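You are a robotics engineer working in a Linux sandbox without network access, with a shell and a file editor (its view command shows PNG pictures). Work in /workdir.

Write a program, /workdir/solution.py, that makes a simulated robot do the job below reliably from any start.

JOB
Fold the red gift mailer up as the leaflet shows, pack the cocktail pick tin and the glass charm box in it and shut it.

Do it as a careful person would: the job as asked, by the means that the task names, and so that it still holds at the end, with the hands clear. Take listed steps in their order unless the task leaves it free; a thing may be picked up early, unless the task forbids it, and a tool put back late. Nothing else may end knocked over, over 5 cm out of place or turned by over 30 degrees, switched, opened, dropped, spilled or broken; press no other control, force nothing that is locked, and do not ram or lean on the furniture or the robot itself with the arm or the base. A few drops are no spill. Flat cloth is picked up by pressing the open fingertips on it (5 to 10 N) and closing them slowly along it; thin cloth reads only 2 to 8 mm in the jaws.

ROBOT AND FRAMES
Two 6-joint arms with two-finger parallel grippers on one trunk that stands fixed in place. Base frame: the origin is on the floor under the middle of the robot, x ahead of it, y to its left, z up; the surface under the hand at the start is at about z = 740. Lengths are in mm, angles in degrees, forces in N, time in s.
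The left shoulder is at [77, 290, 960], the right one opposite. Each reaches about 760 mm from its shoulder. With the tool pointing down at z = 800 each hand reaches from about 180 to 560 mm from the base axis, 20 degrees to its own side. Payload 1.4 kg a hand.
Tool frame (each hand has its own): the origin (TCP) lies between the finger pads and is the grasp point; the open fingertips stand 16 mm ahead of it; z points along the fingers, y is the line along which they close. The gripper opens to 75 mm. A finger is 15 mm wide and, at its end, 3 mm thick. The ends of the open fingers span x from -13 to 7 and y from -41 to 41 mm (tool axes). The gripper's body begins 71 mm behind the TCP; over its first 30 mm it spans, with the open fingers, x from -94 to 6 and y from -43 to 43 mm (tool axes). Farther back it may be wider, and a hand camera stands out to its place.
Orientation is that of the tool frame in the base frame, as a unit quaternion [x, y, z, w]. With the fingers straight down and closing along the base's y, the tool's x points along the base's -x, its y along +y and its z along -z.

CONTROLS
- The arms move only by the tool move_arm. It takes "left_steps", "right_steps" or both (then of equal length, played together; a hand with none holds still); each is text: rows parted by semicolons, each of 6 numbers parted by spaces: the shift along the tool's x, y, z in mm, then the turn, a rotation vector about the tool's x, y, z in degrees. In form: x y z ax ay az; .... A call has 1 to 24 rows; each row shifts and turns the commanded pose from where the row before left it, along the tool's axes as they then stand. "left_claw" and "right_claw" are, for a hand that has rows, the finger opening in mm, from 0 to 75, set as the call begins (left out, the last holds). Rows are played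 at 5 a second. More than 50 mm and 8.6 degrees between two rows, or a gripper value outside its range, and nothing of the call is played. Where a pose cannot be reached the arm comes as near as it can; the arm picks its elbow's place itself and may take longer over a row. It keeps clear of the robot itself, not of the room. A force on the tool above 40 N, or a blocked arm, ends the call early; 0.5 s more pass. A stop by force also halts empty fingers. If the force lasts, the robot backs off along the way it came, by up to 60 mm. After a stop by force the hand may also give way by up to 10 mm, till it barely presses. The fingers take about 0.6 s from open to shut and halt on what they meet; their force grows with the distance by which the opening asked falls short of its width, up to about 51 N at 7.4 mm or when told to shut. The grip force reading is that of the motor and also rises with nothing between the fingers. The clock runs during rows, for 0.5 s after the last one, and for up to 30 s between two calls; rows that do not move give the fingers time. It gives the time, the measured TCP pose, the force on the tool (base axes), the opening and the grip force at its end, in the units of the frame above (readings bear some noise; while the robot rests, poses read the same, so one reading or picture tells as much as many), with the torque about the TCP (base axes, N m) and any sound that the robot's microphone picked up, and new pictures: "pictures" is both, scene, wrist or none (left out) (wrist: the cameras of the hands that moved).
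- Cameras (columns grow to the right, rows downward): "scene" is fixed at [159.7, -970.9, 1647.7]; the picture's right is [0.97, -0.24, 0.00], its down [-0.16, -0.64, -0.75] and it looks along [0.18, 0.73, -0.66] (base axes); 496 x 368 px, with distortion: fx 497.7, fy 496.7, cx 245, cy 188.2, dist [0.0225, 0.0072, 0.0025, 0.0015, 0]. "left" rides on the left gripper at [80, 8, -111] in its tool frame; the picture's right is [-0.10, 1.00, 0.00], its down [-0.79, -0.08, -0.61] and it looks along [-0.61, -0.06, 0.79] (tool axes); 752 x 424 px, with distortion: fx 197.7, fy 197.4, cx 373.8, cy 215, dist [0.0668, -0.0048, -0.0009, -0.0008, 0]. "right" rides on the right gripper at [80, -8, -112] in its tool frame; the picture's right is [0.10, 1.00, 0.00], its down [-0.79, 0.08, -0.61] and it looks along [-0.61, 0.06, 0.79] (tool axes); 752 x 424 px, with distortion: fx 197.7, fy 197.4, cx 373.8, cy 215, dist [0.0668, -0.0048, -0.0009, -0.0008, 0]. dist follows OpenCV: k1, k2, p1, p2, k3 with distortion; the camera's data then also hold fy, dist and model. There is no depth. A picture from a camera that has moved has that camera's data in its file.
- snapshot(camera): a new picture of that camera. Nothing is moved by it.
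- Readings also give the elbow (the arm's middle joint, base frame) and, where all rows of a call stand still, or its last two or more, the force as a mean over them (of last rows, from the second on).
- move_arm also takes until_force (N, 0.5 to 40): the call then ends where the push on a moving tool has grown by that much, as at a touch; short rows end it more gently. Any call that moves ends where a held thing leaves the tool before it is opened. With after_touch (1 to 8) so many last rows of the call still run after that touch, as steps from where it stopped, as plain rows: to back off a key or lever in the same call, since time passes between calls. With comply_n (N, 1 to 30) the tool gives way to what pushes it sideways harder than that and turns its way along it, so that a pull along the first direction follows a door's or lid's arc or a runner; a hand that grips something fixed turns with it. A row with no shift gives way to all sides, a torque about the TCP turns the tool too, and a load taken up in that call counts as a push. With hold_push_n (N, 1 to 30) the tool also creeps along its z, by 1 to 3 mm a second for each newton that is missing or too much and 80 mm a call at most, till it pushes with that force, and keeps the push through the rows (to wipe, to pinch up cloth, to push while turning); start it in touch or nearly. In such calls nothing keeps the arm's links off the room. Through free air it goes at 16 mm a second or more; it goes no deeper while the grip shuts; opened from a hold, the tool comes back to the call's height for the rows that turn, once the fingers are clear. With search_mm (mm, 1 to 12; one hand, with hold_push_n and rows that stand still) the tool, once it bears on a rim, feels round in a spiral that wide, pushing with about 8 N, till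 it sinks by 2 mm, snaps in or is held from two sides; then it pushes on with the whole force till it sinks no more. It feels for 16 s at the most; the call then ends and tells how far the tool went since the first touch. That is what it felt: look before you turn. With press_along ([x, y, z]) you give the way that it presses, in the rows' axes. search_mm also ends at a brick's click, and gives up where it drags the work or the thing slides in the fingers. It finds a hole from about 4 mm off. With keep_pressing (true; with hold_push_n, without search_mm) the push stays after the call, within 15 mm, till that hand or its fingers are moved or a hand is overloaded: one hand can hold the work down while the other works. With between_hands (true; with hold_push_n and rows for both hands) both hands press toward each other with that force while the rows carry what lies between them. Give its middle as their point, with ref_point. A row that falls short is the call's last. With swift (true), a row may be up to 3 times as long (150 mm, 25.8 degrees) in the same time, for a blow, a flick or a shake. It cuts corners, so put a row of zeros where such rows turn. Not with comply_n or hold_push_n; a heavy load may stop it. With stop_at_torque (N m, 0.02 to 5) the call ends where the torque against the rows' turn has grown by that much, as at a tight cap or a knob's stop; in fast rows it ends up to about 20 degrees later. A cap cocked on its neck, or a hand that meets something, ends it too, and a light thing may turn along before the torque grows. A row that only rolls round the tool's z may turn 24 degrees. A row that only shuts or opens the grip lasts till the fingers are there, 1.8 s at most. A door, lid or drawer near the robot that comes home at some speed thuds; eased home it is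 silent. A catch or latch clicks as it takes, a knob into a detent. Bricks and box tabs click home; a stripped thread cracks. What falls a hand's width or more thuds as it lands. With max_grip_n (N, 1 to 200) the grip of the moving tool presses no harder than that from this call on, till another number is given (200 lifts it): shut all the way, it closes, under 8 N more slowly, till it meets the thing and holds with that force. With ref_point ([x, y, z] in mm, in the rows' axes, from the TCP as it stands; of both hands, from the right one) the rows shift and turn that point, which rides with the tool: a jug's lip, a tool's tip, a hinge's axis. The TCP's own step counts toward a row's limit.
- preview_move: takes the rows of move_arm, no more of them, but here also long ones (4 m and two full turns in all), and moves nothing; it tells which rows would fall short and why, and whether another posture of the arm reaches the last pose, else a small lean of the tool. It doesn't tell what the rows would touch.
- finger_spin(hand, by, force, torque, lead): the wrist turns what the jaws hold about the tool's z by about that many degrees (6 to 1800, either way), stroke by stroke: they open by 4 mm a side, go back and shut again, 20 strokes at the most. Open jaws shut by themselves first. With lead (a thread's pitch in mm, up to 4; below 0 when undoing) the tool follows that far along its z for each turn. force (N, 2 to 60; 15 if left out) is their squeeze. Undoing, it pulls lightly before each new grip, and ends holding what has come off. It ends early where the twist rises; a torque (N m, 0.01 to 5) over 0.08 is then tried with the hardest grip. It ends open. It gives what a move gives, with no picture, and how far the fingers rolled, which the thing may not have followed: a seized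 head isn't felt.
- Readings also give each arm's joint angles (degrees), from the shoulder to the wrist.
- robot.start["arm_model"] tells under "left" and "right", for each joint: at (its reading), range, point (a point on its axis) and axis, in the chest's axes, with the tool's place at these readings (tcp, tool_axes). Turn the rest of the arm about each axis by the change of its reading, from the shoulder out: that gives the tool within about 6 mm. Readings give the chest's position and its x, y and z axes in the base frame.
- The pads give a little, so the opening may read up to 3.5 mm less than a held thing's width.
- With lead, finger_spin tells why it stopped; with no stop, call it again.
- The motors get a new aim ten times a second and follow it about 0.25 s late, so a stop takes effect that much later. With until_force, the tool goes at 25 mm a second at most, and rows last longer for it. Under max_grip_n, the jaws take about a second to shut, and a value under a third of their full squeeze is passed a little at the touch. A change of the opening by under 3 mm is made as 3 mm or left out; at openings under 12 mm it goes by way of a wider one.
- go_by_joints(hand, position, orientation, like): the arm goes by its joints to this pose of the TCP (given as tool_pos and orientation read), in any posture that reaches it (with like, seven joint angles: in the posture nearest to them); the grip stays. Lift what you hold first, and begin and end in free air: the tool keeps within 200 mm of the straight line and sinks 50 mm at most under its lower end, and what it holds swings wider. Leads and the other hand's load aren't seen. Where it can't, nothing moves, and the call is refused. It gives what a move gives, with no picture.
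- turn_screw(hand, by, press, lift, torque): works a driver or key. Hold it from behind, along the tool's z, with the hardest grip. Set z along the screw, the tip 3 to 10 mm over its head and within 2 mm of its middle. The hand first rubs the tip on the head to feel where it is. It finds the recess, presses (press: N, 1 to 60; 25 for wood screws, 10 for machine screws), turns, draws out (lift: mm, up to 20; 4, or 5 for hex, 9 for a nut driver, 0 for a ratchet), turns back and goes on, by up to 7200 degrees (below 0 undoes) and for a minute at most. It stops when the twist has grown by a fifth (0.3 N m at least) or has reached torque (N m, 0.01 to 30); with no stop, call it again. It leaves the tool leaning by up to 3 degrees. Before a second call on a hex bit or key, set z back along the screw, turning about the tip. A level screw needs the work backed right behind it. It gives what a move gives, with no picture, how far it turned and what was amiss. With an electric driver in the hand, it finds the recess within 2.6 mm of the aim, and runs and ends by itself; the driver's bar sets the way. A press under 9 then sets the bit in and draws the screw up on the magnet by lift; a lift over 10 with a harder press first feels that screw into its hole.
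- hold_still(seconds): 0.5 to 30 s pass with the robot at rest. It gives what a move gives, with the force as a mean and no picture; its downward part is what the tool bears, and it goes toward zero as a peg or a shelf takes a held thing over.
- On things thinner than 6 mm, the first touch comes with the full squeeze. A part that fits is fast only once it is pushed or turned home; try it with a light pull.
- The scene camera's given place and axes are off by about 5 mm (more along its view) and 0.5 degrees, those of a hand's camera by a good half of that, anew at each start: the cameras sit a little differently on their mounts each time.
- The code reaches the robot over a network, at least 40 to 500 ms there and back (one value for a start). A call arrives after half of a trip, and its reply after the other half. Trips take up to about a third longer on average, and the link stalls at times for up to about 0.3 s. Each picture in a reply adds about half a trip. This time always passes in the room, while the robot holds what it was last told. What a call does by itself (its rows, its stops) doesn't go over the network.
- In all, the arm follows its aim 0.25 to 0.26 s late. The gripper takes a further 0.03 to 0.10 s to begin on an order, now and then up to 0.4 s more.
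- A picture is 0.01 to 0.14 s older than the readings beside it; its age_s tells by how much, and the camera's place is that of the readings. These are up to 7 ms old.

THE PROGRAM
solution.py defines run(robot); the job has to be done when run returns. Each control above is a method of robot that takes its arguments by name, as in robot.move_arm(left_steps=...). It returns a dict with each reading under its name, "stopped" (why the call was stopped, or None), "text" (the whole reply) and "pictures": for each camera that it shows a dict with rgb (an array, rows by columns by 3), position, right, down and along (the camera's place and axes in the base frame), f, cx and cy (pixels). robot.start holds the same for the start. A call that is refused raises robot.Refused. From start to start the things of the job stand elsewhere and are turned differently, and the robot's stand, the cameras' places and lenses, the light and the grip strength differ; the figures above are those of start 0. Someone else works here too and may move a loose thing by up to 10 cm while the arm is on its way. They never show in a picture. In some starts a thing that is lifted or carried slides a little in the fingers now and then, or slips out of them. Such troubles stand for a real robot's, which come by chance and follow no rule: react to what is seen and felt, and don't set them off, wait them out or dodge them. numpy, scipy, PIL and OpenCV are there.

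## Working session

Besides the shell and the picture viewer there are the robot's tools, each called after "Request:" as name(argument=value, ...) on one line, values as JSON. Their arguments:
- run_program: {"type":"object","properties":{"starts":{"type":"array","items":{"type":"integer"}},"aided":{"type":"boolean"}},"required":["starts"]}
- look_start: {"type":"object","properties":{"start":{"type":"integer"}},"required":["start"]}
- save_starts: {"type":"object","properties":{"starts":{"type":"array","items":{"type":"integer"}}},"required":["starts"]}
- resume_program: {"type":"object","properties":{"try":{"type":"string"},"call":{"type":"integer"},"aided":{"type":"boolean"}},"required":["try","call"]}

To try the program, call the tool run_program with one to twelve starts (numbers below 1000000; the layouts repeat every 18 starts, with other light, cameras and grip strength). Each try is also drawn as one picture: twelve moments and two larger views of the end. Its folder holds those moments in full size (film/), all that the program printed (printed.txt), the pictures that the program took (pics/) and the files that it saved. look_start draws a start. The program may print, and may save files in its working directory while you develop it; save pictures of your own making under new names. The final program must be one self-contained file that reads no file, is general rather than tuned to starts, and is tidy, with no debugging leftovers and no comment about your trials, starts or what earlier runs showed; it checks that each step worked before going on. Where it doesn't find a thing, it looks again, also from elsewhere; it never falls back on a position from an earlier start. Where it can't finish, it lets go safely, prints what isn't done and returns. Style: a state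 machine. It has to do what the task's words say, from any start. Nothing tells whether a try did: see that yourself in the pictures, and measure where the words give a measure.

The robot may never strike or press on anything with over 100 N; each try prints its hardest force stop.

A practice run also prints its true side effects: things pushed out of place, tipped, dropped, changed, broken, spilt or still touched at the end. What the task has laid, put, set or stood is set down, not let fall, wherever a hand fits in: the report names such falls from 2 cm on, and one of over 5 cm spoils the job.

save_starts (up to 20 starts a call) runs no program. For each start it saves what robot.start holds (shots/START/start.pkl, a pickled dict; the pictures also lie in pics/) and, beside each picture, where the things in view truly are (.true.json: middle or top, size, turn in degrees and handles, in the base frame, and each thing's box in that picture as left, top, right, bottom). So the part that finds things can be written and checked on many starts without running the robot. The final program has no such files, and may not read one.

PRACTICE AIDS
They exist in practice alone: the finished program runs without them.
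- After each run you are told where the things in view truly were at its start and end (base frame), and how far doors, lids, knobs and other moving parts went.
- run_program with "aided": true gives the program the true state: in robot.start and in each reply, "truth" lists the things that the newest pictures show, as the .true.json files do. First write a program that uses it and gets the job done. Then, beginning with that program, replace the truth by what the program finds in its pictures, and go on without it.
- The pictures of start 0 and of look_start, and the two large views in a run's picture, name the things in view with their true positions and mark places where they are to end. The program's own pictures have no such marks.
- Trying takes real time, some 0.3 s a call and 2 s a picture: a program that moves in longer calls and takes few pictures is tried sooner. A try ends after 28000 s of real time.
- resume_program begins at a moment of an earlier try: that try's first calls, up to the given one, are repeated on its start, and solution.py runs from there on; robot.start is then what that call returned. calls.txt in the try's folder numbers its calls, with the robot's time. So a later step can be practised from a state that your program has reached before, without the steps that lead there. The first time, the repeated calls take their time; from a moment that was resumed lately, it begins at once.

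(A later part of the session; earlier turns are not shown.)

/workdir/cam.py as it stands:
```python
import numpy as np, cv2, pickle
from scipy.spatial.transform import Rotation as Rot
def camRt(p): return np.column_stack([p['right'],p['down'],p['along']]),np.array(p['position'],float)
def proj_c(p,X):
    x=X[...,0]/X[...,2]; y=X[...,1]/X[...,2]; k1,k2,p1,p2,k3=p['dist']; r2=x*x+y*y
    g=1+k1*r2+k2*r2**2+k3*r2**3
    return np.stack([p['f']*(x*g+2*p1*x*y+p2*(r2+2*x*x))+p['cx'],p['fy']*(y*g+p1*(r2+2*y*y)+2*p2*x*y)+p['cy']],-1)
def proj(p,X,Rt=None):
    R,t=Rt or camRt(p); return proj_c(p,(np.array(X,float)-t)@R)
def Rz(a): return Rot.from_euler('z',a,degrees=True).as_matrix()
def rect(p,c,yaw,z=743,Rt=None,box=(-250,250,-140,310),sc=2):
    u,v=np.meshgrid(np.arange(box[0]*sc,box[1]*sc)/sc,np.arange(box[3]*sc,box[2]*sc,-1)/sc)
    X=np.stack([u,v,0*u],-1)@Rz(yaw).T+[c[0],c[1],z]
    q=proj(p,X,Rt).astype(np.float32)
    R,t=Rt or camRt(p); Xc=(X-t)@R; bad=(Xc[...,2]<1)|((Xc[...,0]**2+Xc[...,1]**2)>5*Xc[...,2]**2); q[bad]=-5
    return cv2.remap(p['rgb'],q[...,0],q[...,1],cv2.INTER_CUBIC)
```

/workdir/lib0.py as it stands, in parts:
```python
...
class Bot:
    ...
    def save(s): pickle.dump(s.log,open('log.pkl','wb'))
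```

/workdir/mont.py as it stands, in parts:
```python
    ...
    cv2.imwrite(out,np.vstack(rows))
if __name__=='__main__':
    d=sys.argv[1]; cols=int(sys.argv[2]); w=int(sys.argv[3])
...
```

Request:
run_program(starts=[2,10,13], aided=true)

```text
start 2: the program ran to its end; ended at 91 s after 67 calls; force stops 0; side effects: none; picture: runs/003_start2/film.png
truly, at the start (base frame, mm): red gift mailer middle [342.0, 15.0, 741.0], turned -93.0 degrees; cocktail pick tin middle [411.0, 360.0, 749.0], turned 155.0 degrees; red gift mailer inside top [346.0, 14.0, 743.0], turned -93.0 degrees; glass charm box middle [402.0, -323.0, 750.0], turned 70.0 degrees; red gift mailer right outer wall middle [336.0, -110.0, 741.0], turned to -0.0 degrees (shut 90.0, open 0.0); red gift mailer left outer wall middle [349.0, 139.0, 741.0], turned to -0.0 degrees (shut 90.0, open 0.0); red gift mailer left front ear middle [262.0, 134.0, 741.0], turned to -0.0 degrees (shut 90.0, open 0.0); red gift mailer right wall top middle [334.0, -145.0, 741.0], turned to 0.0 degrees (shut 90.0, open 0.0); red gift mailer right front ear middle [250.0, -95.0, 741.0], turned to -0.0 degrees (shut 90.0, open 0.0); red gift mailer left wall top middle [351.0, 174.0, 741.0], turned to 0.0 degrees (shut 90.0, open 0.0); red gift mailer right inner wall middle [332.0, -179.0, 741.0], turned to 0.0 degrees (shut 90.0, open 0.0); red gift mailer left inner wall middle [353.0, 209.0, 741.0], turned to 0.0 degrees (shut 90.0, open 0.0); red gift mailer right back ear middle [423.0, -105.0, 741.0], turned to 0.0 degrees (shut 90.0, open 0.0); red gift mailer left back ear middle [435.0, 125.0, 741.0], turned to 0.0 degrees (shut 90.0, open 0.0); red gift mailer front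 wall middle [255.0, 19.0, 741.0], turned to 0.0 degrees (shut 90.0, open 0.0); red gift mailer back wall middle [431.0, 10.0, 741.0], turned to -0.0 degrees (shut 90.0, open 0.0)
truly, at the end (base frame, mm): red gift mailer middle [342.0, 15.0, 741.0], turned -93.0 degrees; cocktail pick tin middle [411.0, 360.0, 749.0], turned 155.0 degrees; red gift mailer inside top [346.0, 14.0, 743.0], turned -93.0 degrees; glass charm box middle [402.0, -323.0, 750.0], turned 70.0 degrees; red gift mailer left front ear middle [262.0, 134.0, 741.0], turned to -0.0 degrees (shut 90.0, open 0.0); red gift mailer front wall middle [255.0, 19.0, 741.0], turned to 0.0 degrees (shut 90.0, open 0.0); red gift mailer left wall top middle [351.0, 174.0, 741.0], turned to 0.0 degrees (shut 90.0, open 0.0); red gift mailer left outer wall middle [349.0, 139.0, 741.0], turned to -0.0 degrees (shut 90.0, open 0.0); red gift mailer left inner wall middle [353.0, 209.0, 741.0], turned to 0.0 degrees (shut 90.0, open 0.0); red gift mailer right inner wall middle [332.0, -179.0, 741.0], turned to 0.0 degrees (shut 90.0, open 0.0); red gift mailer left back ear middle [435.0, 125.0, 741.0], turned to 0.0 degrees (shut 90.0, open 0.0); red gift mailer right front ear middle [250.0, -95.0, 741.0], turned to -0.0 degrees (shut 90.0, open 0.0); red gift mailer right wall top middle [334.0, -145.0, 741.0], turned to 0.0 degrees (shut 90.0, open 0.0); red gift mailer back wall middle [431.0, 10.0, 741.0], turned to -0.0 degrees (shut 90.0, open 0.0); red gift mailer right outer wall middle [336.0, -110.0, 741.0], turned to -0.0 degrees (shut 90.0, open 0.0); red gift mailer left lid wing middle [523.0, 110.0, 741.0], turned to 0.0 degrees (shut 90.0, open 0.0)
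truly, parts that move: red gift mailer right outer wall turns from 90 (shut) to 0 (open) degrees: -0 at the start, -0 to -0 on the way, -0 at the end; red gift mailer left outer wall turns from 90 (shut) to 0 (open) degrees: -0 at the start, -0 to -0 on the way, -0 at the end; red gift mailer left front ear turns from 90 (shut) to 0 (open) degrees: -0 at the start, -0 to -0 on the way, -0 at the end; red gift mailer right wall top turns from 90 (shut) to 0 (open) degrees: 0 at the start, 0 to 0 on the way, 0 at the end; red gift mailer right front ear turns from 90 (shut) to 0 (open) degrees: -0 at the start, -0 to -0 on the way, -0 at the end; red gift mailer left wall top turns from 90 (shut) to 0 (open) degrees: 0 at the start, 0 to 0 on the way, 0 at the end; red gift mailer right inner wall turns from 90 (shut) to 0 (open) degrees: 0 at the start, 0 to 0 on the way, 0 at the end; red gift mailer left inner wall turns from 90 (shut) to 0 (open) degrees: 0 at the start, 0 to 0 on the way, 0 at the end
] F[-0.8 -0.7 -0.1] o0.0
right t=58.0 | l [172.1 156.8 870.2] e[-127.9 -243.2  -79.8] [-14.2   2.3  54.7] F[ 1.4 -1.9  0.5] o0.0 | r [393.9 -41.8 823. ] e[-4.9  7.8  1.9] [ 6.1 -8.9  8.6] F[-5.2 -2.9 -1.6] o0.0
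right t=60.1 | l [172.  157.1 869.9] e[-128.  -242.9  -80.1] [-14.2   2.3  54.7] F[ 1.1 -1.8  1.4] o0.0 | r [365.3  39.4 860.1] e[-21.2   3.6  11. ] [ 6.8 -8.3  9.5] F[-0.4 -0.7 -1.2] o0.0
right t=62.1 | l [171.9 157.1 869.8] e[-128.1 -242.9  -80.2] [-14.1   2.4  54.7] F[ 1.  -1.8 -0.1] o0.0 | r [329.2 -39.3 807.6] e[-4.9  1.3 -6.1] [ 6.4 -7.6  9.7] F[ 1.5  2.  -1.5] o0.0
right t=64.5 | l [171.8 157.2 869.7] e[-128.2 -242.8  -80.3] [-14.1   2.4  54.7] F[ 1.  -0.8 -0.1] o0.0 | r [386.2  10.4 851.3] e[-42.7 -17.6  -3. ] [  7.8 -13.4  -4.4] F[4.9 6.5 1.1] o0.0
right t=67.2 | l [171.7 157.3 869.6] e[-128.3 -242.7  -80.4] [-14.1   2.4  54.7] F[ 1.1 -2.1  0.3] o0.0 | r [359.7 -19.9 773.6] e[-38.2 -14.9 -23.6] [  6.7 -11.4  -3.1] F[-1.1 -2.8 -2.2] o0.0
right t=69.6 | l [171.6 157.3 869.5] e[-128.4 -242.7  -80.5] [-14.1   2.4  54.7] F[ 0.5 -1.8  0.5] o0.0 | r [343.9  23.7 797.3] e[-33.8  -5.5 -17.3] [  8.2 -13.5  -4.4] F[ 0.   0.  -2.8] o0.0
right t=72.1 | l [171.5 157.4 869.4] e[-128.5 -242.6  -80.6] [-14.1   2.4  54.7] F[ 1.1 -1.5  0.5] o0.0 | r [394.7 -24.2 812.9] e[-33.4  -7.4  -1.7] [  9.9 -13.9  -4.2] F[-2.1 -4.3  2. ] o0.0
right t=74.1 | l [171.5 157.3 869.4] e[-128.5 -242.7  -80.6] [-14.    2.4  54.7] F[ 1.6 -1.6  0.3] o0.0 | r [313.9 -18.4 788.4] e[-28.8  -0.5 -21.2] [  9.2 -14.3  -3.5] F[-2.9 -7.4  1. ] o0.0
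right t=77.1 | l [171.4 157.3 869.3] e[-128.6 -242.7  -80.7] [-14.    2.4  54.7] F[ 0.6 -1.5  0. ] o0.0 | r [355.4  11.8 826.7] e[-35.4  -6.4  -6. ] [  9.3 -14.4  -2.8] F[-0.3 -1.4  0.7] o0.0
right t=79.5 | l [171.3 157.4 869.2] e[-128.7 -242.6  -80.8] [-14.    2.4  54.7] F[ 0.9 -1.5  0.9] o0.0 | r [305.1  46.5 832.1] e[-39.   -7.1 -19.6] [  8.5 -12.7  -3.1] F[ 3.1  2.8 -1.7] o0.0
right t=81.5 | l [171.3 157.4 869.1] e[-128.7 -242.6  -80.9] [-14.    2.4  54.7] F[ 1.3 -1.3 -0.3] o0.0 | r [338.6  -0.1 781.5] e[-25.4   4.4 -10.8] [  9.2 -14.2  -4.3] F[0.3 1.4 1.4] o0.0
right t=84.5 | l [171.2 157.5 869.1] e[-128.8 -242.5  -80.9] [-14.    2.4  54.7] F[ 0.4 -0.7 -0.1] o0.0 | r [373.7 -14.4 799.8] e[-30.6  -2.5  -7.9] [  9.8 -13.6  -4.2] F[-0.9 -2.4  1.9] o0.0
right t=87.3 | l [171.1 157.5 869. ] e[-128.9 -242.5  -81. ] [-14.    2.4  54.7] F[-0.2 -1.1  0.3] o0.0 | r [387.2 -47.3 853.4] e[-44.7 -13.8  -5.5] [  9.3 -14.8  -3.1] F[-2.1 -1.3  0.7] o0.0

start 10: the program ran to its end; ended at 78 s after 67 calls; force stops 0; side effects: none; picture: runs/003_start10/film.png
truly, at the start (base frame, mm): red gift mailer middle [364.0, 6.0, 741.0], turned -83.0 degrees; cocktail pick tin middle [413.0, 258.0, 749.0], turned -40.0 degrees; red gift mailer inside top [368.0, 6.0, 743.0], turned -83.0 degrees; glass charm box middle [423.0, -311.0, 750.0], turned -116.0 degrees; red gift mailer left wall top middle [344.0, 165.0, 741.0], turned to 0.0 degrees (shut 90.0, open 0.0); red gift mailer left inner wall middle [340.0, 199.0, 741.0], turned to 0.0 degrees (shut 90.0, open 0.0); red gift mailer right front ear middle [293.0, -119.0, 741.0], turned to -0.0 degrees (shut 90.0, open 0.0); red gift mailer left outer wall middle [349.0, 130.0, 741.0], turned to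 -0.0 degrees (shut 90.0, open 0.0); red gift mailer right outer wall middle [380.0, -118.0, 741.0], turned to -0.0 degrees (shut 90.0, open 0.0); red gift mailer right wall top middle [384.0, -153.0, 741.0], turned to 0.0 degrees (shut 90.0, open 0.0); red gift mailer right inner wall middle [389.0, -187.0, 741.0], turned to 0.0 degrees (shut 90.0, open 0.0); red gift mailer left back ear middle [436.0, 131.0, 741.0], turned to 0.0 degrees (shut 90.0, open 0.0); red gift mailer left front ear middle [264.0, 109.0, 741.0], turned to -0.0 degrees (shut 90.0, open 0.0); red gift mailer front wall middle [277.0, -5.0, 741.0], turned to 0.0 degrees (shut 90.0, open 0.0); red gift mailer right back ear middle [465.0, -97.0, 741.0], turned to 0.0 degrees (shut 90.0, open 0.0); red gift mailer left lid wing middle [525.0, 132.0, 741.0], turned to 0.0 degrees (shut 90.0, open 0.0)
truly, at the end (base frame, mm): red gift mailer middle [364.0, 6.0, 741.0], turned -83.0 degrees; cocktail pick tin middle [413.0, 258.0, 749.0], turned -40.0 degrees; red gift mailer inside top [368.0, 6.0, 743.0], turned -83.0 degrees; glass charm box middle [423.0, -311.0, 750.0], turned -116.0 degrees; red gift mailer right inner wall middle [389.0, -187.0, 741.0], turned to 0.0 degrees (shut 90.0, open 0.0); red gift mailer left inner wall middle [340.0, 199.0, 741.0], turned to 0.0 degrees (shut 90.0, open 0.0); red gift mailer right wall top middle [384.0, -153.0, 741.0], turned to 0.0 degrees (shut 90.0, open 0.0); red gift mailer right front ear middle [293.0, -119.0, 741.0], turned to -0.0 degrees (shut 90.0, open 0.0); red gift mailer left wall top middle [344.0, 165.0, 741.0], turned to 0.0 degrees (shut 90.0, open 0.0); red gift mailer right outer wall middle [380.0, -118.0, 741.0], turned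 to -0.0 degrees (shut 90.0, open 0.0); red gift mailer left outer wall middle [349.0, 130.0, 741.0], turned to -0.0 degrees (shut 90.0, open 0.0); red gift mailer left front ear middle [264.0, 109.0, 741.0], turned to -0.0 degrees (shut 90.0, open 0.0); red gift mailer left back ear middle [436.0, 131.0, 741.0], turned to 0.0 degrees (shut 90.0, open 0.0); red gift mailer right back ear middle [465.0, -97.0, 741.0], turned to 0.0 degrees (shut 90.0, open 0.0); red gift mailer left lid wing middle [525.0, 132.0, 741.0], turned to 0.0 degrees (shut 90.0, open 0.0); red gift mailer front wall middle [277.0, -5.0, 741.0], turned to 0.0 degrees (shut 90.0, open 0.0)
truly, parts that move: red gift mailer left wall top turns from 90 (shut) to 0 (open) degrees: 0 at the start, 0 to 0 on the way, 0 at the end; red gift mailer left inner wall turns from 90 (shut) to 0 (open) degrees: 0 at the start, 0 to 0 on the way, 0 at the end; red gift mailer right front ear turns from 90 (shut) to 0 (open) degrees: -0 at the start, -0 to -0 on the way, -0 at the end; red gift mailer left outer wall turns from 90 (shut) to 0 (open) degrees: -0 at the start, -0 to -0 on the way, -0 at the end; red gift mailer right outer wall turns from 90 (shut) to 0 (open) degrees: -0 at the start, -0 to -0 on the way, -0 at the end; red gift mailer right wall top turns from 90 (shut) to 0 (open) degrees: 0 at the start, 0 to 0 on the way, 0 at the end; red gift mailer right inner wall turns from 90 (shut) to 0 (open) degrees: 0 at the start, 0 to 0 on the way, 0 at the end; red gift mailer left back ear turns from 90 (shut) to 0 (open) degrees: 0 at the start, 0 to 0 on the way, 0 at the end
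 -0.3] o0.0 | r [453.8 -16.2 837.2] e[ 0.2 28.6 25.7] [ 10.3 -13.6  12.5] F[-1.5 -0.6  0.5] o0.0
right t=51.0 | l [309.2 416.6 943.1] e[ 9.2 16.6 -6.9] [  2.4 -10.5 -17.4] F[-2.9 -1.2  0.1] o0.0 | r [415.1 -48.5 823.7] e[-5.7 10.1  2.6] [  7.2 -10.   11.4] F[ 3.   2.5 -0.4] o0.0
right t=52.5 | l [309.2 416.7 943.2] e[ 9.2 16.7 -6.8] [  2.4 -10.5 -17.4] F[-1.2 -1.6 -1.6] o0.0 | r [378.1  25.7 858.3] e[-30.4  -1.1   9.2] [ 7.9 -9.4 12.3] F[ 0.  -0.3 -1.2] o0.0
right t=54.1 | l [309.6 416.8 943.4] e[ 9.6 16.8 -6.6] [  2.4 -10.6 -17.4] F[-2.3 -0.7 -1.6] o0.0 | r [350.4 -47.7 807.1] e[-5.7  1.9 -6.6] [  8.3 -10.2  12.4] F[1.4 1.1 0.3] o0.0
right t=56.0 | l [309.7 416.9 943.5] e[ 9.7 16.9 -6.5] [  2.4 -10.6 -17.4] F[-2.6 -2.2 -1. ] o0.0 | r [414.8  14.7 861.8] e[-36.1  -4.3   7.5] [ 12.  -16.    1.2] F[-6.  -7.7 -1.2] o0.0
right t=58.4 | l [309.7 416.9 943.5] e[ 9.7 16.9 -6.5] [  2.4 -10.6 -17.4] F[-1.8 -1.  -0.3] o0.0 | r [393.3 -13.6 787.9] e[-26.6   0.4  -9.3] [  9.7 -13.8   2.4] F[ 2.8  2.  -1.6] o0.0
right t=60.3 | l [309.8 416.9 943.6] e[ 9.8 16.9 -6.4] [  2.4 -10.6 -17.4] F[-1.5 -1.7  0.2] o0.0 | r [365.4  15.3 803.9] e[-34.3  -4.9 -10.7] [ 10.  -14.3   1.8] F[-1.   1.5  0.9] o0.0
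right t=62.3 | l [309.9 417.  943.6] e[ 9.9 17.  -6.4] [  2.5 -10.6 -17.4] F[-1.8 -0.8 -1. ] o0.0 | r [419.8 -28.7 819.4] e[-30.3  -2.9   4.8] [ 11.8 -14.7   1.8] F[-1.7 -2.9  0.2] o0.0
right t=63.8 | l [309.9 417.  943.6] e[ 9.9 17.  -6.4] [  2.5 -10.6 -17.4] F[-1.7 -0.9  0.2] o0.0 | r [341.5 -30.1 794.3] e[-23.2  -3.2 -15.3] [ 11.  -15.6   2.4] F[-1.6 -3.1  0.9] o0.0
right t=66.4 | l [310.  417.  943.7] e[10.  17.  -6.3] [  2.5 -10.6 -17.4] F[-1.2 -1.9 -0.4] o0.0 | r [378.9   5.6 835.2] e[-33.9  -3.6   2.5] [ 11.  -16.1   2.8] F[5.7 4.7 0.7] o0.0
right t=68.5 | l [310.  417.  943.7] e[10.  17.  -6.3] [  2.5 -10.6 -17.4] F[-1.8 -0.7 -1.5] o0.0 | r [327.9  31.6 839.1] e[-38.2 -13.  -12.6] [  9.7 -14.6   1.9] F[ 3.   3.6 -0.8] o0.0
right t=70.0 | l [310.1 417.  943.8] e[10.1 17.  -6.2] [  2.5 -10.6 -17.4] F[-1.9 -0.9 -0.7] o0.0 | r [362.9  -9.9 788. ] e[-23.1   3.6  -4.3] [ 10.6 -15.5   1.6] F[-0.2 -0.5  2.1] o0.0
right t=72.6 | l [310.1 417.1 943.8] e[10.1 17.1 -6.2] [  2.5 -10.6 -17.4] F[-2.4 -1.4 -1.5] o0.0 | r [399.4 -20.6 803.2] e[-26.9   0.3  -4.5] [ 10.9 -13.9   1.7] F[ 2.8  1.5 -1.1] o0.0
right t=74.9 | l [310.4 417.1 943.6] e[10.4 17.1 -6.4] [  2.5 -10.6 -17.4] F[-0.6 -0.8  0.8] o0.0 | r [415.1 -49.8 862.5] e[-38.8  -7.3   3.6] [ 10.8 -15.9   2.7] F[-0.5  0.3 -0.5] o0.0

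start 13: the program ran to its end; ended at 74 s after 67 calls; force stops 0; side effects: none; picture: runs/003_start13/film.png
truly, at the start (base frame, mm): red gift mailer middle [347.0, -16.0, 741.0], turned -71.0 degrees; cocktail pick tin middle [508.0, 275.0, 749.0], turned 148.0 degrees; red gift mailer inside top [350.0, -15.0, 743.0], turned -71.0 degrees; glass charm box middle [484.0, -308.0, 750.0], turned 47.0 degrees; red gift mailer left outer wall middle [306.0, 102.0, 741.0], turned to -0.0 degrees (shut 90.0, open 0.0); red gift mailer left wall top middle [295.0, 135.0, 741.0], turned to 0.0 degrees (shut 90.0, open 0.0); red gift mailer right front ear middle [302.0, -153.0, 741.0], turned to -0.0 degrees (shut 90.0, open 0.0); red gift mailer left inner wall middle [284.0, 168.0, 741.0], turned to 0.0 degrees (shut 90.0, open 0.0); red gift mailer right outer wall middle [387.0, -134.0, 741.0], turned to -0.0 degrees (shut 90.0, open 0.0); red gift mailer left back ear middle [391.0, 121.0, 741.0], turned to 0.0 degrees (shut 90.0, open 0.0); red gift mailer front wall middle [263.0, -44.0, 741.0], turned to 0.0 degrees (shut 90.0, open 0.0); red gift mailer right wall top middle [398.0, -167.0, 741.0], turned to 0.0 degrees (shut 90.0, open 0.0); red gift mailer left front ear middle [227.0, 65.0, 741.0], turned to -0.0 degrees (shut 90.0, open 0.0); red gift mailer right inner wall middle [409.0, -200.0, 741.0], turned to 0.0 degrees (shut 90.0, open 0.0); red gift mailer right back ear middle [466.0, -97.0, 741.0], turned to 0.0 degrees (shut 90.0, open 0.0); red gift mailer back wall middle [430.0, 12.0, 741.0], turned to -0.0 degrees (shut 90.0, open 0.0)
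truly, at the end (base frame, mm): red gift mailer middle [347.0, -16.0, 741.0], turned -71.0 degrees; cocktail pick tin middle [508.0, 275.0, 749.0], turned 148.0 degrees; red gift mailer inside top [350.0, -15.0, 743.0], turned -71.0 degrees; glass charm box middle [484.0, -308.0, 750.0], turned 47.0 degrees; red gift mailer right front ear middle [302.0, -153.0, 741.0], turned to -0.0 degrees (shut 90.0, open 0.0); red gift mailer left inner wall middle [284.0, 168.0, 741.0], turned to 0.0 degrees (shut 90.0, open 0.0); red gift mailer right inner wall middle [409.0, -200.0, 741.0], turned to 0.0 degrees (shut 90.0, open 0.0); red gift mailer right wall top middle [398.0, -167.0, 741.0], turned to 0.0 degrees (shut 90.0, open 0.0); red gift mailer left wall top middle [295.0, 135.0, 741.0], turned to 0.0 degrees (shut 90.0, open 0.0); red gift mailer right outer wall middle [387.0, -134.0, 741.0], turned to -0.0 degrees (shut 90.0, open 0.0); red gift mailer left back ear middle [391.0, 121.0, 741.0], turned to 0.0 degrees (shut 90.0, open 0.0); red gift mailer left lid wing middle [478.0, 140.0, 741.0], turned to 0.0 degrees (shut 90.0, open 0.0); red gift mailer left outer wall middle [306.0, 102.0, 741.0], turned to -0.0 degrees (shut 90.0, open 0.0); red gift mailer front wall middle [263.0, -44.0, 741.0], turned to 0.0 degrees (shut 90.0, open 0.0); red gift mailer left front ear middle [227.0, 65.0, 741.0], turned to -0.0 degrees (shut 90.0, open 0.0); red gift mailer right back ear middle [466.0, -97.0, 741.0], turned to 0.0 degrees (shut 90.0, open 0.0)
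truly, parts that move: red gift mailer left outer wall turns from 90 (shut) to 0 (open) degrees: -0 at the start, -0 to -0 on the way, -0 at the end; red gift mailer left wall top turns from 90 (shut) to 0 (open) degrees: 0 at the start, 0 to 0 on the way, 0 at the end; red gift mailer right front ear turns from 90 (shut) to 0 (open) degrees: -0 at the start, -0 to -0 on the way, -0 at the end; red gift mailer left inner wall turns from 90 (shut) to 0 (open) degrees: 0 at the start, 0 to 0 on the way, 0 at the end; red gift mailer right outer wall turns from 90 (shut) to 0 (open) degrees: -0 at the start, -0 to -0 on the way, -0 at the end; red gift mailer left back ear turns from 90 (shut) to 0 (open) degrees: 0 at the start, 0 to 0 on the way, 0 at the end; red gift mailer front wall turns from 90 (shut) to 0 (open) degrees: 0 at the start, 0 to 0 on the way, 0 at the end; red gift mailer right wall top turns from 90 (shut) to 0 (open) degrees: 0 at the start, 0 to 0 on the way, 0 at the end
-3.1 -2.2 -1.6] o0.0 | r [431.8 -58.1 823.2] e[-4.8  8.7 11.7] [ 4.4 -5.3  6. ] F[-6.1 -3.4  0.6] o0.0
right t=49.2 | l [334.3 412.6 950.8] e[34.3 12.6  0.8] [  2.1 -10.3 -20.1] F[-2.9 -1.1 -1.2] o0.0 | r [398.7 -78.4 820. ] e[-5.1  2.2 -1.1] [ 2.9 -4.1  5. ] F[ 2.2  1.9 -0.8] o0.0
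right t=50.6 | l [334.3 412.6 950.8] e[34.3 12.6  0.8] [  2.1 -10.3 -20.1] F[-2.7 -1.5 -0.6] o0.0 | r [377.5   4.1 854.3] e[-14.   -0.7   5.2] [ 4.2 -4.6  5.7] F[-0.8 -1.4 -0.3] o0.0
right t=52.1 | l [334.4 412.6 950.9] e[34.4 12.6  0.9] [  2.1 -10.3 -20.1] F[-2.6 -1.1 -1.6] o0.0 | r [332.9 -71.5 808.6] e[-6.2  0.1 -5.1] [ 3.7 -4.2  5.9] F[ 2.6  2.7 -1. ] o0.0
right t=53.9 | l [334.4 412.7 950.9] e[34.4 12.7  0.9] [  2.1 -10.3 -20.1] F[-2.2 -1.3 -0.8] o0.0 | r [400.5 -22.7 852.6] e[-33.4 -19.7  -1.7] [  6.5 -12.5  -9. ] F[-0.2  1.1 -0.4] o0.0
right t=56.2 | l [334.5 412.7 951. ] e[34.5 12.7  1. ] [  2.1 -10.3 -20.1] F[-2.7 -2.  -1. ] o0.0 | r [372.  -48.2 776.8] e[-30.9 -12.2 -20.4] [  5.2 -10.3  -7.8] F[ 1.8  2.4 -1.2] o0.0
right t=58.0 | l [334.6 412.7 951. ] e[34.6 12.7  1. ] [  2.1 -10.3 -20.1] F[-2.  -0.8 -0.8] o0.0 | r [351.4 -12.  793.2] e[-31.3 -10.2 -21.4] [  5.2 -11.   -8.4] F[ 1.4  2.  -3.1] o0.0
right t=59.9 | l [334.7 412.7 951. ] e[34.7 12.7  1. ] [  2.1 -10.3 -20.1] F[-1.8 -1.8 -0.7] o0.0 | r [397.9 -62.4 807.9] e[-35.2 -14.6  -6.7] [  7.  -11.5  -8.8] F[-0.3 -1.6  0.8] o0.0
right t=61.3 | l [334.7 412.8 951. ] e[34.7 12.8  1. ] [  2.1 -10.3 -20.1] F[-3.1 -1.6 -0.6] o0.0 | r [317.6 -52.6 786.9] e[-30.1  -3.7 -22.7] [  6.4 -11.9  -8. ] F[-2.7 -3.7  1.1] o0.0
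right t=63.8 | l [334.8 412.8 951.1] e[34.8 12.8  1.1] [  2.1 -10.3 -20.1] F[-2.4 -1.6 -0.6] o0.0 | r [363.5 -24.2 821.8] e[-32.3 -11.4 -10.9] [  6.5 -12.   -7.5] F[-3.6 -2.5  0.3] o0.0
right t=65.6 | l [334.8 412.8 951.1] e[34.8 12.8  1.1] [  2.1 -10.3 -20.1] F[-2.  -1.7 -0.4] o0.0 | r [316.9  14.7 829.5] e[-32.2  -7.9 -22.2] [  5.3 -10.1  -7.8] F[2.5 2.8 0.2] o0.0
right t=67.0 | l [334.9 412.8 951.2] e[34.9 12.8  1.2] [  2.1 -10.3 -20.1] F[-2.3 -0.6 -0.6] o0.0 | r [342.5 -36.6 776.4] e[-26.5  -1.1 -15.9] [  6.  -11.8  -8.5] F[ 0.1 -0.1  1.2] o0.0
right t=69.5 | l [334.9 412.9 951.2] e[34.9 12.9  1.2] [  2.  -10.4 -20.1] F[-1.1 -0.4 -1.2] o0.0 | r [377.9 -53.  793.7] e[-31.4 -10.1 -14. ] [  6.4 -10.6  -8.8] F[1.1 0.9 0.4] o0.0
right t=71.8 | l [335.  412.9 951.2] e[35.  12.9  1.2] [  2.  -10.4 -20.1] F[-2.  -0.2 -0.8] o0.0 | r [390.3 -84.1 847.5] e[-46.6 -19.6 -11.4] [  6.3 -12.   -7.5] F[-2.9 -1.8 -0.1] o0.0
```

```bash
cd /workdir; python3 -c "
import pickle
L=pickle.load(open('runs/003_start2/log.pkl','rb'))
for i,r in enumerate(L[:40]):
    ex=[l for l in r['text'].split('\n') if not any(l.startswith(k) for k in ('clock','left_','right_','chest','left joints allow','right joints allow'))]
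    if ex and 'left_tool_pos' in r: print(i,ex,r['left_joint angles'],[k for k in r if k not in L[1]])
print(L[3].keys(), L[3]['text'][:300])
" | cut -c1-420; sed -n 1,17p runs/003_start2/printed.txt | cut -c1-100
```

```text
8 ['left hand out of reach, approached as far as the arm can: row 5 (row 5: joint 4 at its end (1 is at the shoulder); short by 16.0 mm and 8.0 degrees)'] [38.8, 62.2, 0.0, 46.3, 82.4, 79.9, 12.4] ['left hand out of reach, approached as far as the arm can']
10 ['left hand out of reach, approached as far as the arm can: row 1 (row 1: joint 4 at its end (1 is at the shoulder); short by 12.0 mm and 2.0 degrees)'] [35.7, 63.8, 0.0, 43.7, 81.6, 78.5, 9.6] ['left hand out of reach, approached as far as the arm can']
12 ['left hand out of reach, approached as far as the arm can: row 1 (row 1: joint 4 at its end (1 is at the shoulder); short by 6.0 mm and 4.0 degrees)'] [37.0, 64.3, 0.0, 43.1, 82.0, 79.9, 8.5] ['left hand out of reach, approached as far as the arm can']
34 ["left hand out of reach, approached as far as the arm can: row 7 (row 7: the arm would meet the robot's body; short by 40.0 mm and 2.0 degrees)"] [29.4, -27.8, 0.0, 153.7, 43.7, 80.8, 85.1] ['left hand out of reach, approached as far as the arm can']
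39 ['right hand out of reach, approached as far as the arm can: row 5 (row 5: joint 4 at its end (1 is at the shoulder); short by 8.0 mm and 6.0 degrees)'] [29.3, -27.8, 0.0, 153.8, 43.7, 80.8, 85.1] ['right hand out of reach, approached as far as the arm can']
dict_keys(['stopped', 'text', 'taken', 'truth', 'pictures']) taken
left t=6.6 | l [379.5  92.3 805.3] e[1.2 3.2 2.8] [ 0.  -0.9  0.4] F[-4.8  3.7  0.6] o0.0 | r [ 295.
left t=10.5 | l [426.2  14.9 833.6] e[13.2 -9.2 -1.4] [-3.1 -3.3  0.1] F[-8.4  6.5 -1.6] o0.0 | r [ 
left t=13.6 | l [357.7  70.3 810.2] e[-0.6  0.7 -5.1] [1.1 0.4 0.3] F[ 3.3 -2.  -0.4] o0.0 | r [ 295
left t=15.8 | l [362.1   8.2 838.5] e[ 17.7   1.7 -12.5] [-10.3  -7.6  -3.1] F[-9.   7.8 -2.6] o0.0 
left t=17.1 | l [384.3  17.3 834.1] e[-43.5 -44.7  -0.2] [  2.  -14.3  -4.3] F[-9.2  5.5 -2.1] o0.0 
left t=18.5 | l [380.4  13.7 831.8] e[ 1.6 24.8 -9.1] [-16.7   5.1  49.5] F[ 1.  -1.5  0.1] o0.0 | r
left t=22.0 | l [287.4  19.5 826.1] e[-39.  -18.9  -1.6] [-9.9  8.  49.1] F[ 3.4 -1.2 -2. ] o0.0 | r
left t=24.8 | l [352.2  46.6 854.2] e[-35.   40.4  -4. ] [-11.9   8.1  49.7] F[-4.1  1.4  0. ] o0.0 
left t=27.2 | l [269.9  54.6 837.9] e[-68.4 -18.8  -7.8] [-9.8  8.1 49.9] F[-0.2  0.4 -1.2] o0.0 | r
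left t=29.6 | l [338.4   5.3 866.9] e[-4.6 20.5  7.5] [-11.1   8.5  49. ] F[-2.8  4.1  0.1] o0.0 | r
left t=31.6 | l [349.8  -0.7 841.8] e[-2.3 23.4 -0.9] [-9.9  8.8 48.7] F[ 2.6 -2.6 -1.1] o0.0 | r [ 
left t=34.1 | l [294.4  44.2 851.8] e[-51.3  -7.5  -3.6] [-11.6   7.4  49.6] F[ 1.6 -1.9  0.4] o0.0 
left t=38.3 | l [357.9  80.8 824.3] e[-62.5  55.1 -13.9] [-11.6   7.2  48.5] F[-3.5  0.4  0.4] o0.0 
left t=40.9 | l [310.6 113.3 821.2] e[-102.4   32.   -22.6] [-10.8   9.1  50.1] F[ 2.2 -1.6 -0.2] o0
left t=42.9 | l [385.2  55.8 850.4] e[-28.2  73.3  -6.6] [-10.4   7.7  49.2] F[-3.2  2.   0.1] o0.0 
left t=44.9 | l [367.2  46.6 811.5] e[-30.8  50.2 -11.2] [-9.9  8.  49.1] F[ 2.9 -1.2 -0.2] o0.0 | r
right t=50.6 | l [172.5 156.5 870.6] e[-127.5 -243.5  -79.4] [-14.2   2.3  54.7] F[ 1.3 -1.4 -0.1] o
```

```bash
cd /workdir; cat > fit0.py <<'E'
from cam import *
from scipy.ndimage import map_coordinates, gaussian_filter
np.set_printoptions(precision=1, suppress=True, linewidth=200)
HALF=[(0,-109.5),(5,-110.8),(8.7,-114.5),(10,-119.5),(90,-119.5),(90,-117),(115,-116),(141,-102),(141,-59),(141,-56.5),(156.3,-56.5),(156.3,-53),(163,-52.5),(223,-50),
 (223,50),(163,52.5),(156.3,53),(156.3,56.5),(141,56.5),(141,59),(141,101),(116,115),(90,117),(90,119.5),(82.3,119.5),(100,125),(118,141),(134.5,166),(134.5,200),(82.3,218),(82.3,229),(77,229),(77,262),(74,273),(66,280),(55,283),(0,283)]
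def samples(half,step=4):
    P=np.array(half,float); P=np.vstack([P,(P*[-1,1])[::-1][1:-1]])
    pts=[];nr=[];seg=[]
    for i in range(len(P)):
        a,b=P[i],P[(i+1)%len(P)]; L=np.linalg.norm(b-a)
        if L<9: continue
        k=int((L-4)//step)+1; d=(b-a)/L
        for t in np.linspace(3,L-3,k): pts.append(a+t*d); nr.append([d[1],-d[0]]); seg.append(i)
    return np.array(pts),np.array(nr),np.array(seg)
def redness(rgb):
    f=rgb.astype(np.float32)
    return f[...,0]-f[...,1], f
def edges(p,X,N,Rt,rng,ch):
    q=proj(p,X,Rt); n=proj(p,X+0.5*N,Rt)-q
    T=np.cross(N,[0,0,1.]); t=proj(p,X+0.5*T,Rt)-q; t/=np.linalg.norm(t,axis=1)[:,None]
    m=np.stack([t[:,1],-t[:,0]],1); m*=np.sign((m*n).sum(1))[:,None]
    s=np.arange(-rng-3,rng+3.01,0.5)
    g=q[:,None]+s[None,:,None]*m[:,None]
    H,W=ch[0].shape
    Xc=(X-Rt[1])@Rt[0]
    ok=(g[...,0].min(1)>1)&(g[...,0].max(1)<W-2)&(g[...,1].min(1)>1)&(g[...,1].max(1)<H-2)&(Xc[:,2]>0.3*np.linalg.norm(Xc,axis=1))
    r,G=[map_coordinates(c,[g[...,1],g[...,0]],order=1,mode='nearest') for c in ch]
    d=r[:,:-4]-r[:,4:]; d=d[:,4:-4]; k=d.argmax(1); i=np.arange(len(k))
    kk=np.clip(k,1,d.shape[1]-2); a,b,c=d[i,kk-1],d[i,kk],d[i,kk+1]
    off=s[kk+6]+0.5*np.clip(0.5*(a-c)/np.minimum(a-2*b+c,-1e-6),-1,1)
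    ok&=(k==kk)&(r[i,kk+1]>0.42)&(r[i,kk+11]<0.36)&(G[i,kk+11]>0.9*G[i,kk+1])&(b>0.08)
    return ok,q+off[:,None]*m,m
def chans(p):
    f=gaussian_filter(p['rgb'].astype(np.float32),(0.7,0.7,0))
    return (f[...,0]-f[...,1])/(f[...,0]+10),f[...,1]
def fitcam(p,X,N,Rt=None,rngs=(20,12,7,4,3,3)):
    R,t=Rt or camRt(p); ch=chans(p)
    for rng in rngs:
        ok,e,m=edges(p,X,N,(R,t),rng,ch)
        if ok.sum()<20: return None
        for it in range(4):
            def res(x): return ((proj(p,X[ok],(Rot.from_rotvec(x[:3]/200).as_matrix()@R,t+x[3:]))-e[ok])*m[ok]).sum(1)
            r0=res(np.zeros(6)); J=np.stack([(res(np.eye(6)[k]*0.01)-r0)/0.01 for k in range(6)],1)
            w=1/(1+(r0/(0.2*rng))**2)
            Hs=J.T@(w[:,None]*J); x=-np.linalg.solve(Hs+0.01*np.eye(6),J.T@(w*r0))
            R=Rot.from_rotvec(x[:3]/200).as_matrix()@R; t=t+x[3:]
    return (R,t),ok,r0,Hs
def load(run,s):
    import json,glob
    L=pickle.load(open(f'runs/{run}_start{s}/log.pkl','rb'))
    T={t['name']:t for t in L[0]['truth']}; m=T['red gift mailer']
    out=[]
    for i,r in enumerate(L):
        if 'taken' in r:
            for h,p in r['pictures'].items(): out.append((h,p,L[i-1]))
    return m,out,L[0]
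if __name__=='__main__':
    pts,nr,seg=samples(HALF); acc=np.zeros((900,1000,3)); cnt=np.zeros((900,1000,1)); fits=[]
    for s in (2,10,13):
        m,pics,st=load('003',s); Q=Rz(m['yaw']); c=np.array(m['centre'][:2]+[742.5])
        X=np.c_[pts,0*pts[:,0]]@Q.T+c; N=np.c_[nr,0*nr[:,0]]@Q.T
        for h,p,r in pics:
            f=fitcam(p,X,N)
            if f is None: print(s,h,'fail'); continue
            (R,t),ok,r0,Hs=f; R0,t0=camRt(p); D=R@R0.T
            tcp=np.array(r[h+'_tool_pos']); dt=D@(tcp-t0)+t-tcp
            if s==2: print(s,h[0],ok.sum(),'%.2f'%np.median(abs(r0)),np.degrees(Rot.from_matrix(D).as_rotvec()),dt,r[h+'_joint angles'])
            if np.median(abs(r0))<0.5 and ok.sum()>100:
                fits.append((s,h,R,t,Hs,r,p['position'],camRt(p)[0]))
                im=rect(p,c,m['yaw'],742.5,(R,t)).astype(float); w=((im[...,0]>110)&(im[...,0]>im[...,2]))[...,None]*1.
                w=cv2.erode(w,np.ones((3,3)))[...,None]
                acc+=im*w; cnt+=w
    pickle.dump(fits,open('fits.pkl','wb')); print(len(fits))
    im=(acc/np.maximum(cnt,1)).astype(np.uint8); np.save('avg.npy',im)
    im=cv2.resize(im[:,480:,::-1],None,fx=2,fy=2,interpolation=cv2.INTER_CUBIC)
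    P=np.array(HALF); cv2.polylines(im,[np.round(np.c_[(P[:,0]+10)*4+0.5,(310-P[:,1])*4+0.5]).astype(np.int32)],False,(255,0,0),1)
    cv2.imwrite('v/a.png',im[80:1760])
E
python3 fit0.py
```

```text
2 l 240 0.19 [ 2.   3.4 -0.6] [ 3.3 11.8 -1.8] [34.3, 41.1, 0.0, 88.8, 54.2, 80.0, -60.0]
2 l 188 0.28 [ 2.   3.9 -0.4] [ 0.5 15.3 -2.6] [37.3, 65.6, 0.0, 37.2, 81.4, 98.8, 44.9]
2 l 224 0.24 [ 2.   3.9 -0.8] [-0.8 10.2 -2.3] [30.5, 37.3, 0.0, 95.9, 42.7, 71.5, -8.3]
2 l 236 0.31 [ 2.3  3.7 -0.4] [ 5.1 13.7  0.5] [38.8, 62.2, 0.0, 46.3, 82.4, 79.9, 12.4]
2 l 223 0.32 [ 2.2  3.6 -0.7] [ 2.7 12.  -0.3] [35.7, 63.8, 0.0, 43.7, 81.6, 78.5, 9.6]
2 l 222 0.30 [ 2.1  3.6 -0.3] [ 3.6 14.4 -0.6] [37.0, 64.3, 0.0, 43.1, 82.0, 79.9, 8.5]
2 l 271 0.23 [ 1.1  3.7 -0.8] [ 2.3 11.1 -2.6] [32.2, 34.0, 0.0, 107.2, 44.5, 62.3, 81.8]
2 l 302 0.31 [ 1.6  3.9 -0.8] [1.8 9.  0.4] [29.8, 42.5, 0.0, 79.9, 62.9, 71.3, 31.5]
2 l 238 0.40 [ 2.1  3.9 -0.5] [ 5.7 11.3  1.3] [34.7, 35.1, 0.0, 99.3, 54.2, 61.5, 4.1]
2 l 240 0.24 [ 3.2  3.4 -0.7] [ 2.9 17.7 -4.1] [48.5, 35.4, 0.0, 83.3, 53.9, 98.3, 13.8]
2 l 239 0.30 [ 3.3  3.7 -0.9] [ 1.2 16.2 -6.4] [47.5, 35.1, 0.0, 89.6, 43.7, 100.6, 27.8]
2 l 255 0.18 [ 2.4  3.5 -0.9] [ 1.7 11.2 -2.5] [35.0, 25.8, 0.0, 106.3, 41.4, 60.4, -10.5]
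2 l 245 0.29 [ 0.1  3.8 -0.8] [2.5 5.3 1.8] [17.7, 43.5, 0.0, 93.5, 56.6, 60.3, 68.2]
2 l 215 0.24 [ 1.8  4.5 -0.3] [-0.  11.  -1.8] [34.2, 22.7, 0.0, 114.3, 44.1, 99.2, 67.9]
2 l 218 0.21 [ 1.9  4.2 -1. ] [-2.5 10.3 -7.1] [30.3, 25.5, 0.0, 104.9, 35.8, 88.3, 73.1]
2 l 209 0.29 [ 1.8  4.3 -0.7] [-0.6 12.3 -9.2] [31.2, 25.6, 0.0, 117.4, 21.5, 85.2, 92.0]
2 r 186 0.28 [ 1.9 -1.5 -4.3] [-8.1 11.3 -2.7] [47.1, 43.5, 0.0, 79.4, 53.3, 80.9, -21.9]
2 r 226 0.23 [ 3.4 -1.8 -3.5] [-5.7 12.  -0.4] [40.9, 41.3, 0.0, 79.0, 42.5, 91.8, 12.1]
2 r 60 0.53 [-5.9 -9.9 -4.4] [13.5 45.2 -3.8] [36.1, 74.2, 0.0, 24.6, 89.0, 93.5, 28.8]
2 r 225 0.20 [ 1.1 -0.1 -3.8] [-15.5   4.8  -6.7] [34.9, 36.4, 0.0, 92.5, 37.0, 80.3, -9.6]
2 r 249 0.25 [ 3.8 -1.2 -3.6] [-6.7 11.8  0.2] [49.0, 35.8, 0.0, 84.8, 39.5, 95.1, 8.8]
2 r 231 0.17 [ 3.4 -2.4 -3.9] [-6.5 14.  -2.9] [46.7, 35.2, 0.0, 98.2, 40.4, 99.1, 12.7]
2 r 215 0.29 [ 5.4 -5.2 -4.6] [-0.5 21.3  4.5] [48.3, 68.4, 0.0, 29.7, 88.3, 97.9, -19.0]
2 r 215 0.14 [ 4.8 -1.3 -2.7] [-8.4  8.7  2.3] [51.5, 31.4, 0.0, 123.5, -8.4, 112.6, 5.2]
2 r 189 0.19 [ 3.4 -0.1 -3. ] [-11.5  11.3   4.7] [49.4, 28.1, 0.0, 119.3, -2.0, 86.0, -21.7]
2 r 182 0.29 [ 4.5 -2.  -3.7] [-9.5 10.  -3.6] [51.9, 39.8, 0.0, 96.1, 28.2, 116.7, -27.8]
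2 r 224 0.20 [ 4.  -2.7 -4.2] [-10.1  11.3  -9.1] [58.7, 49.0, 0.0, 84.6, 52.4, 110.8, -16.1]
2 r 226 0.22 [ 2.3 -3.  -4. ] [-5.5 12.1 -7.2] [44.2, 57.3, 0.0, 55.6, 72.3, 90.0, 23.3]
2 r 253 0.19 [ 3.8 -0.7 -3.4] [-6.2 11.9  3. ] [53.4, 26.8, 0.0, 107.6, 20.0, 93.1, 25.4]
2 r 220 0.16 [ 2.5 -0.3 -3.1] [-7.5 10.4  6.9] [38.4, 30.8, 0.0, 120.7, -2.5, 68.4, 0.6]
2 r 193 0.17 [ 4.9 -0.4 -2.7] [-10.7   9.2   3.6] [52.5, 28.0, 0.0, 128.9, -18.2, 107.2, -38.6]
2 r 246 0.19 [ 1.9 -1.7 -3.8] [-6.7 11.8 -0.5] [35.0, 37.2, 0.0, 83.6, 51.3, 78.3, -19.6]
95
```

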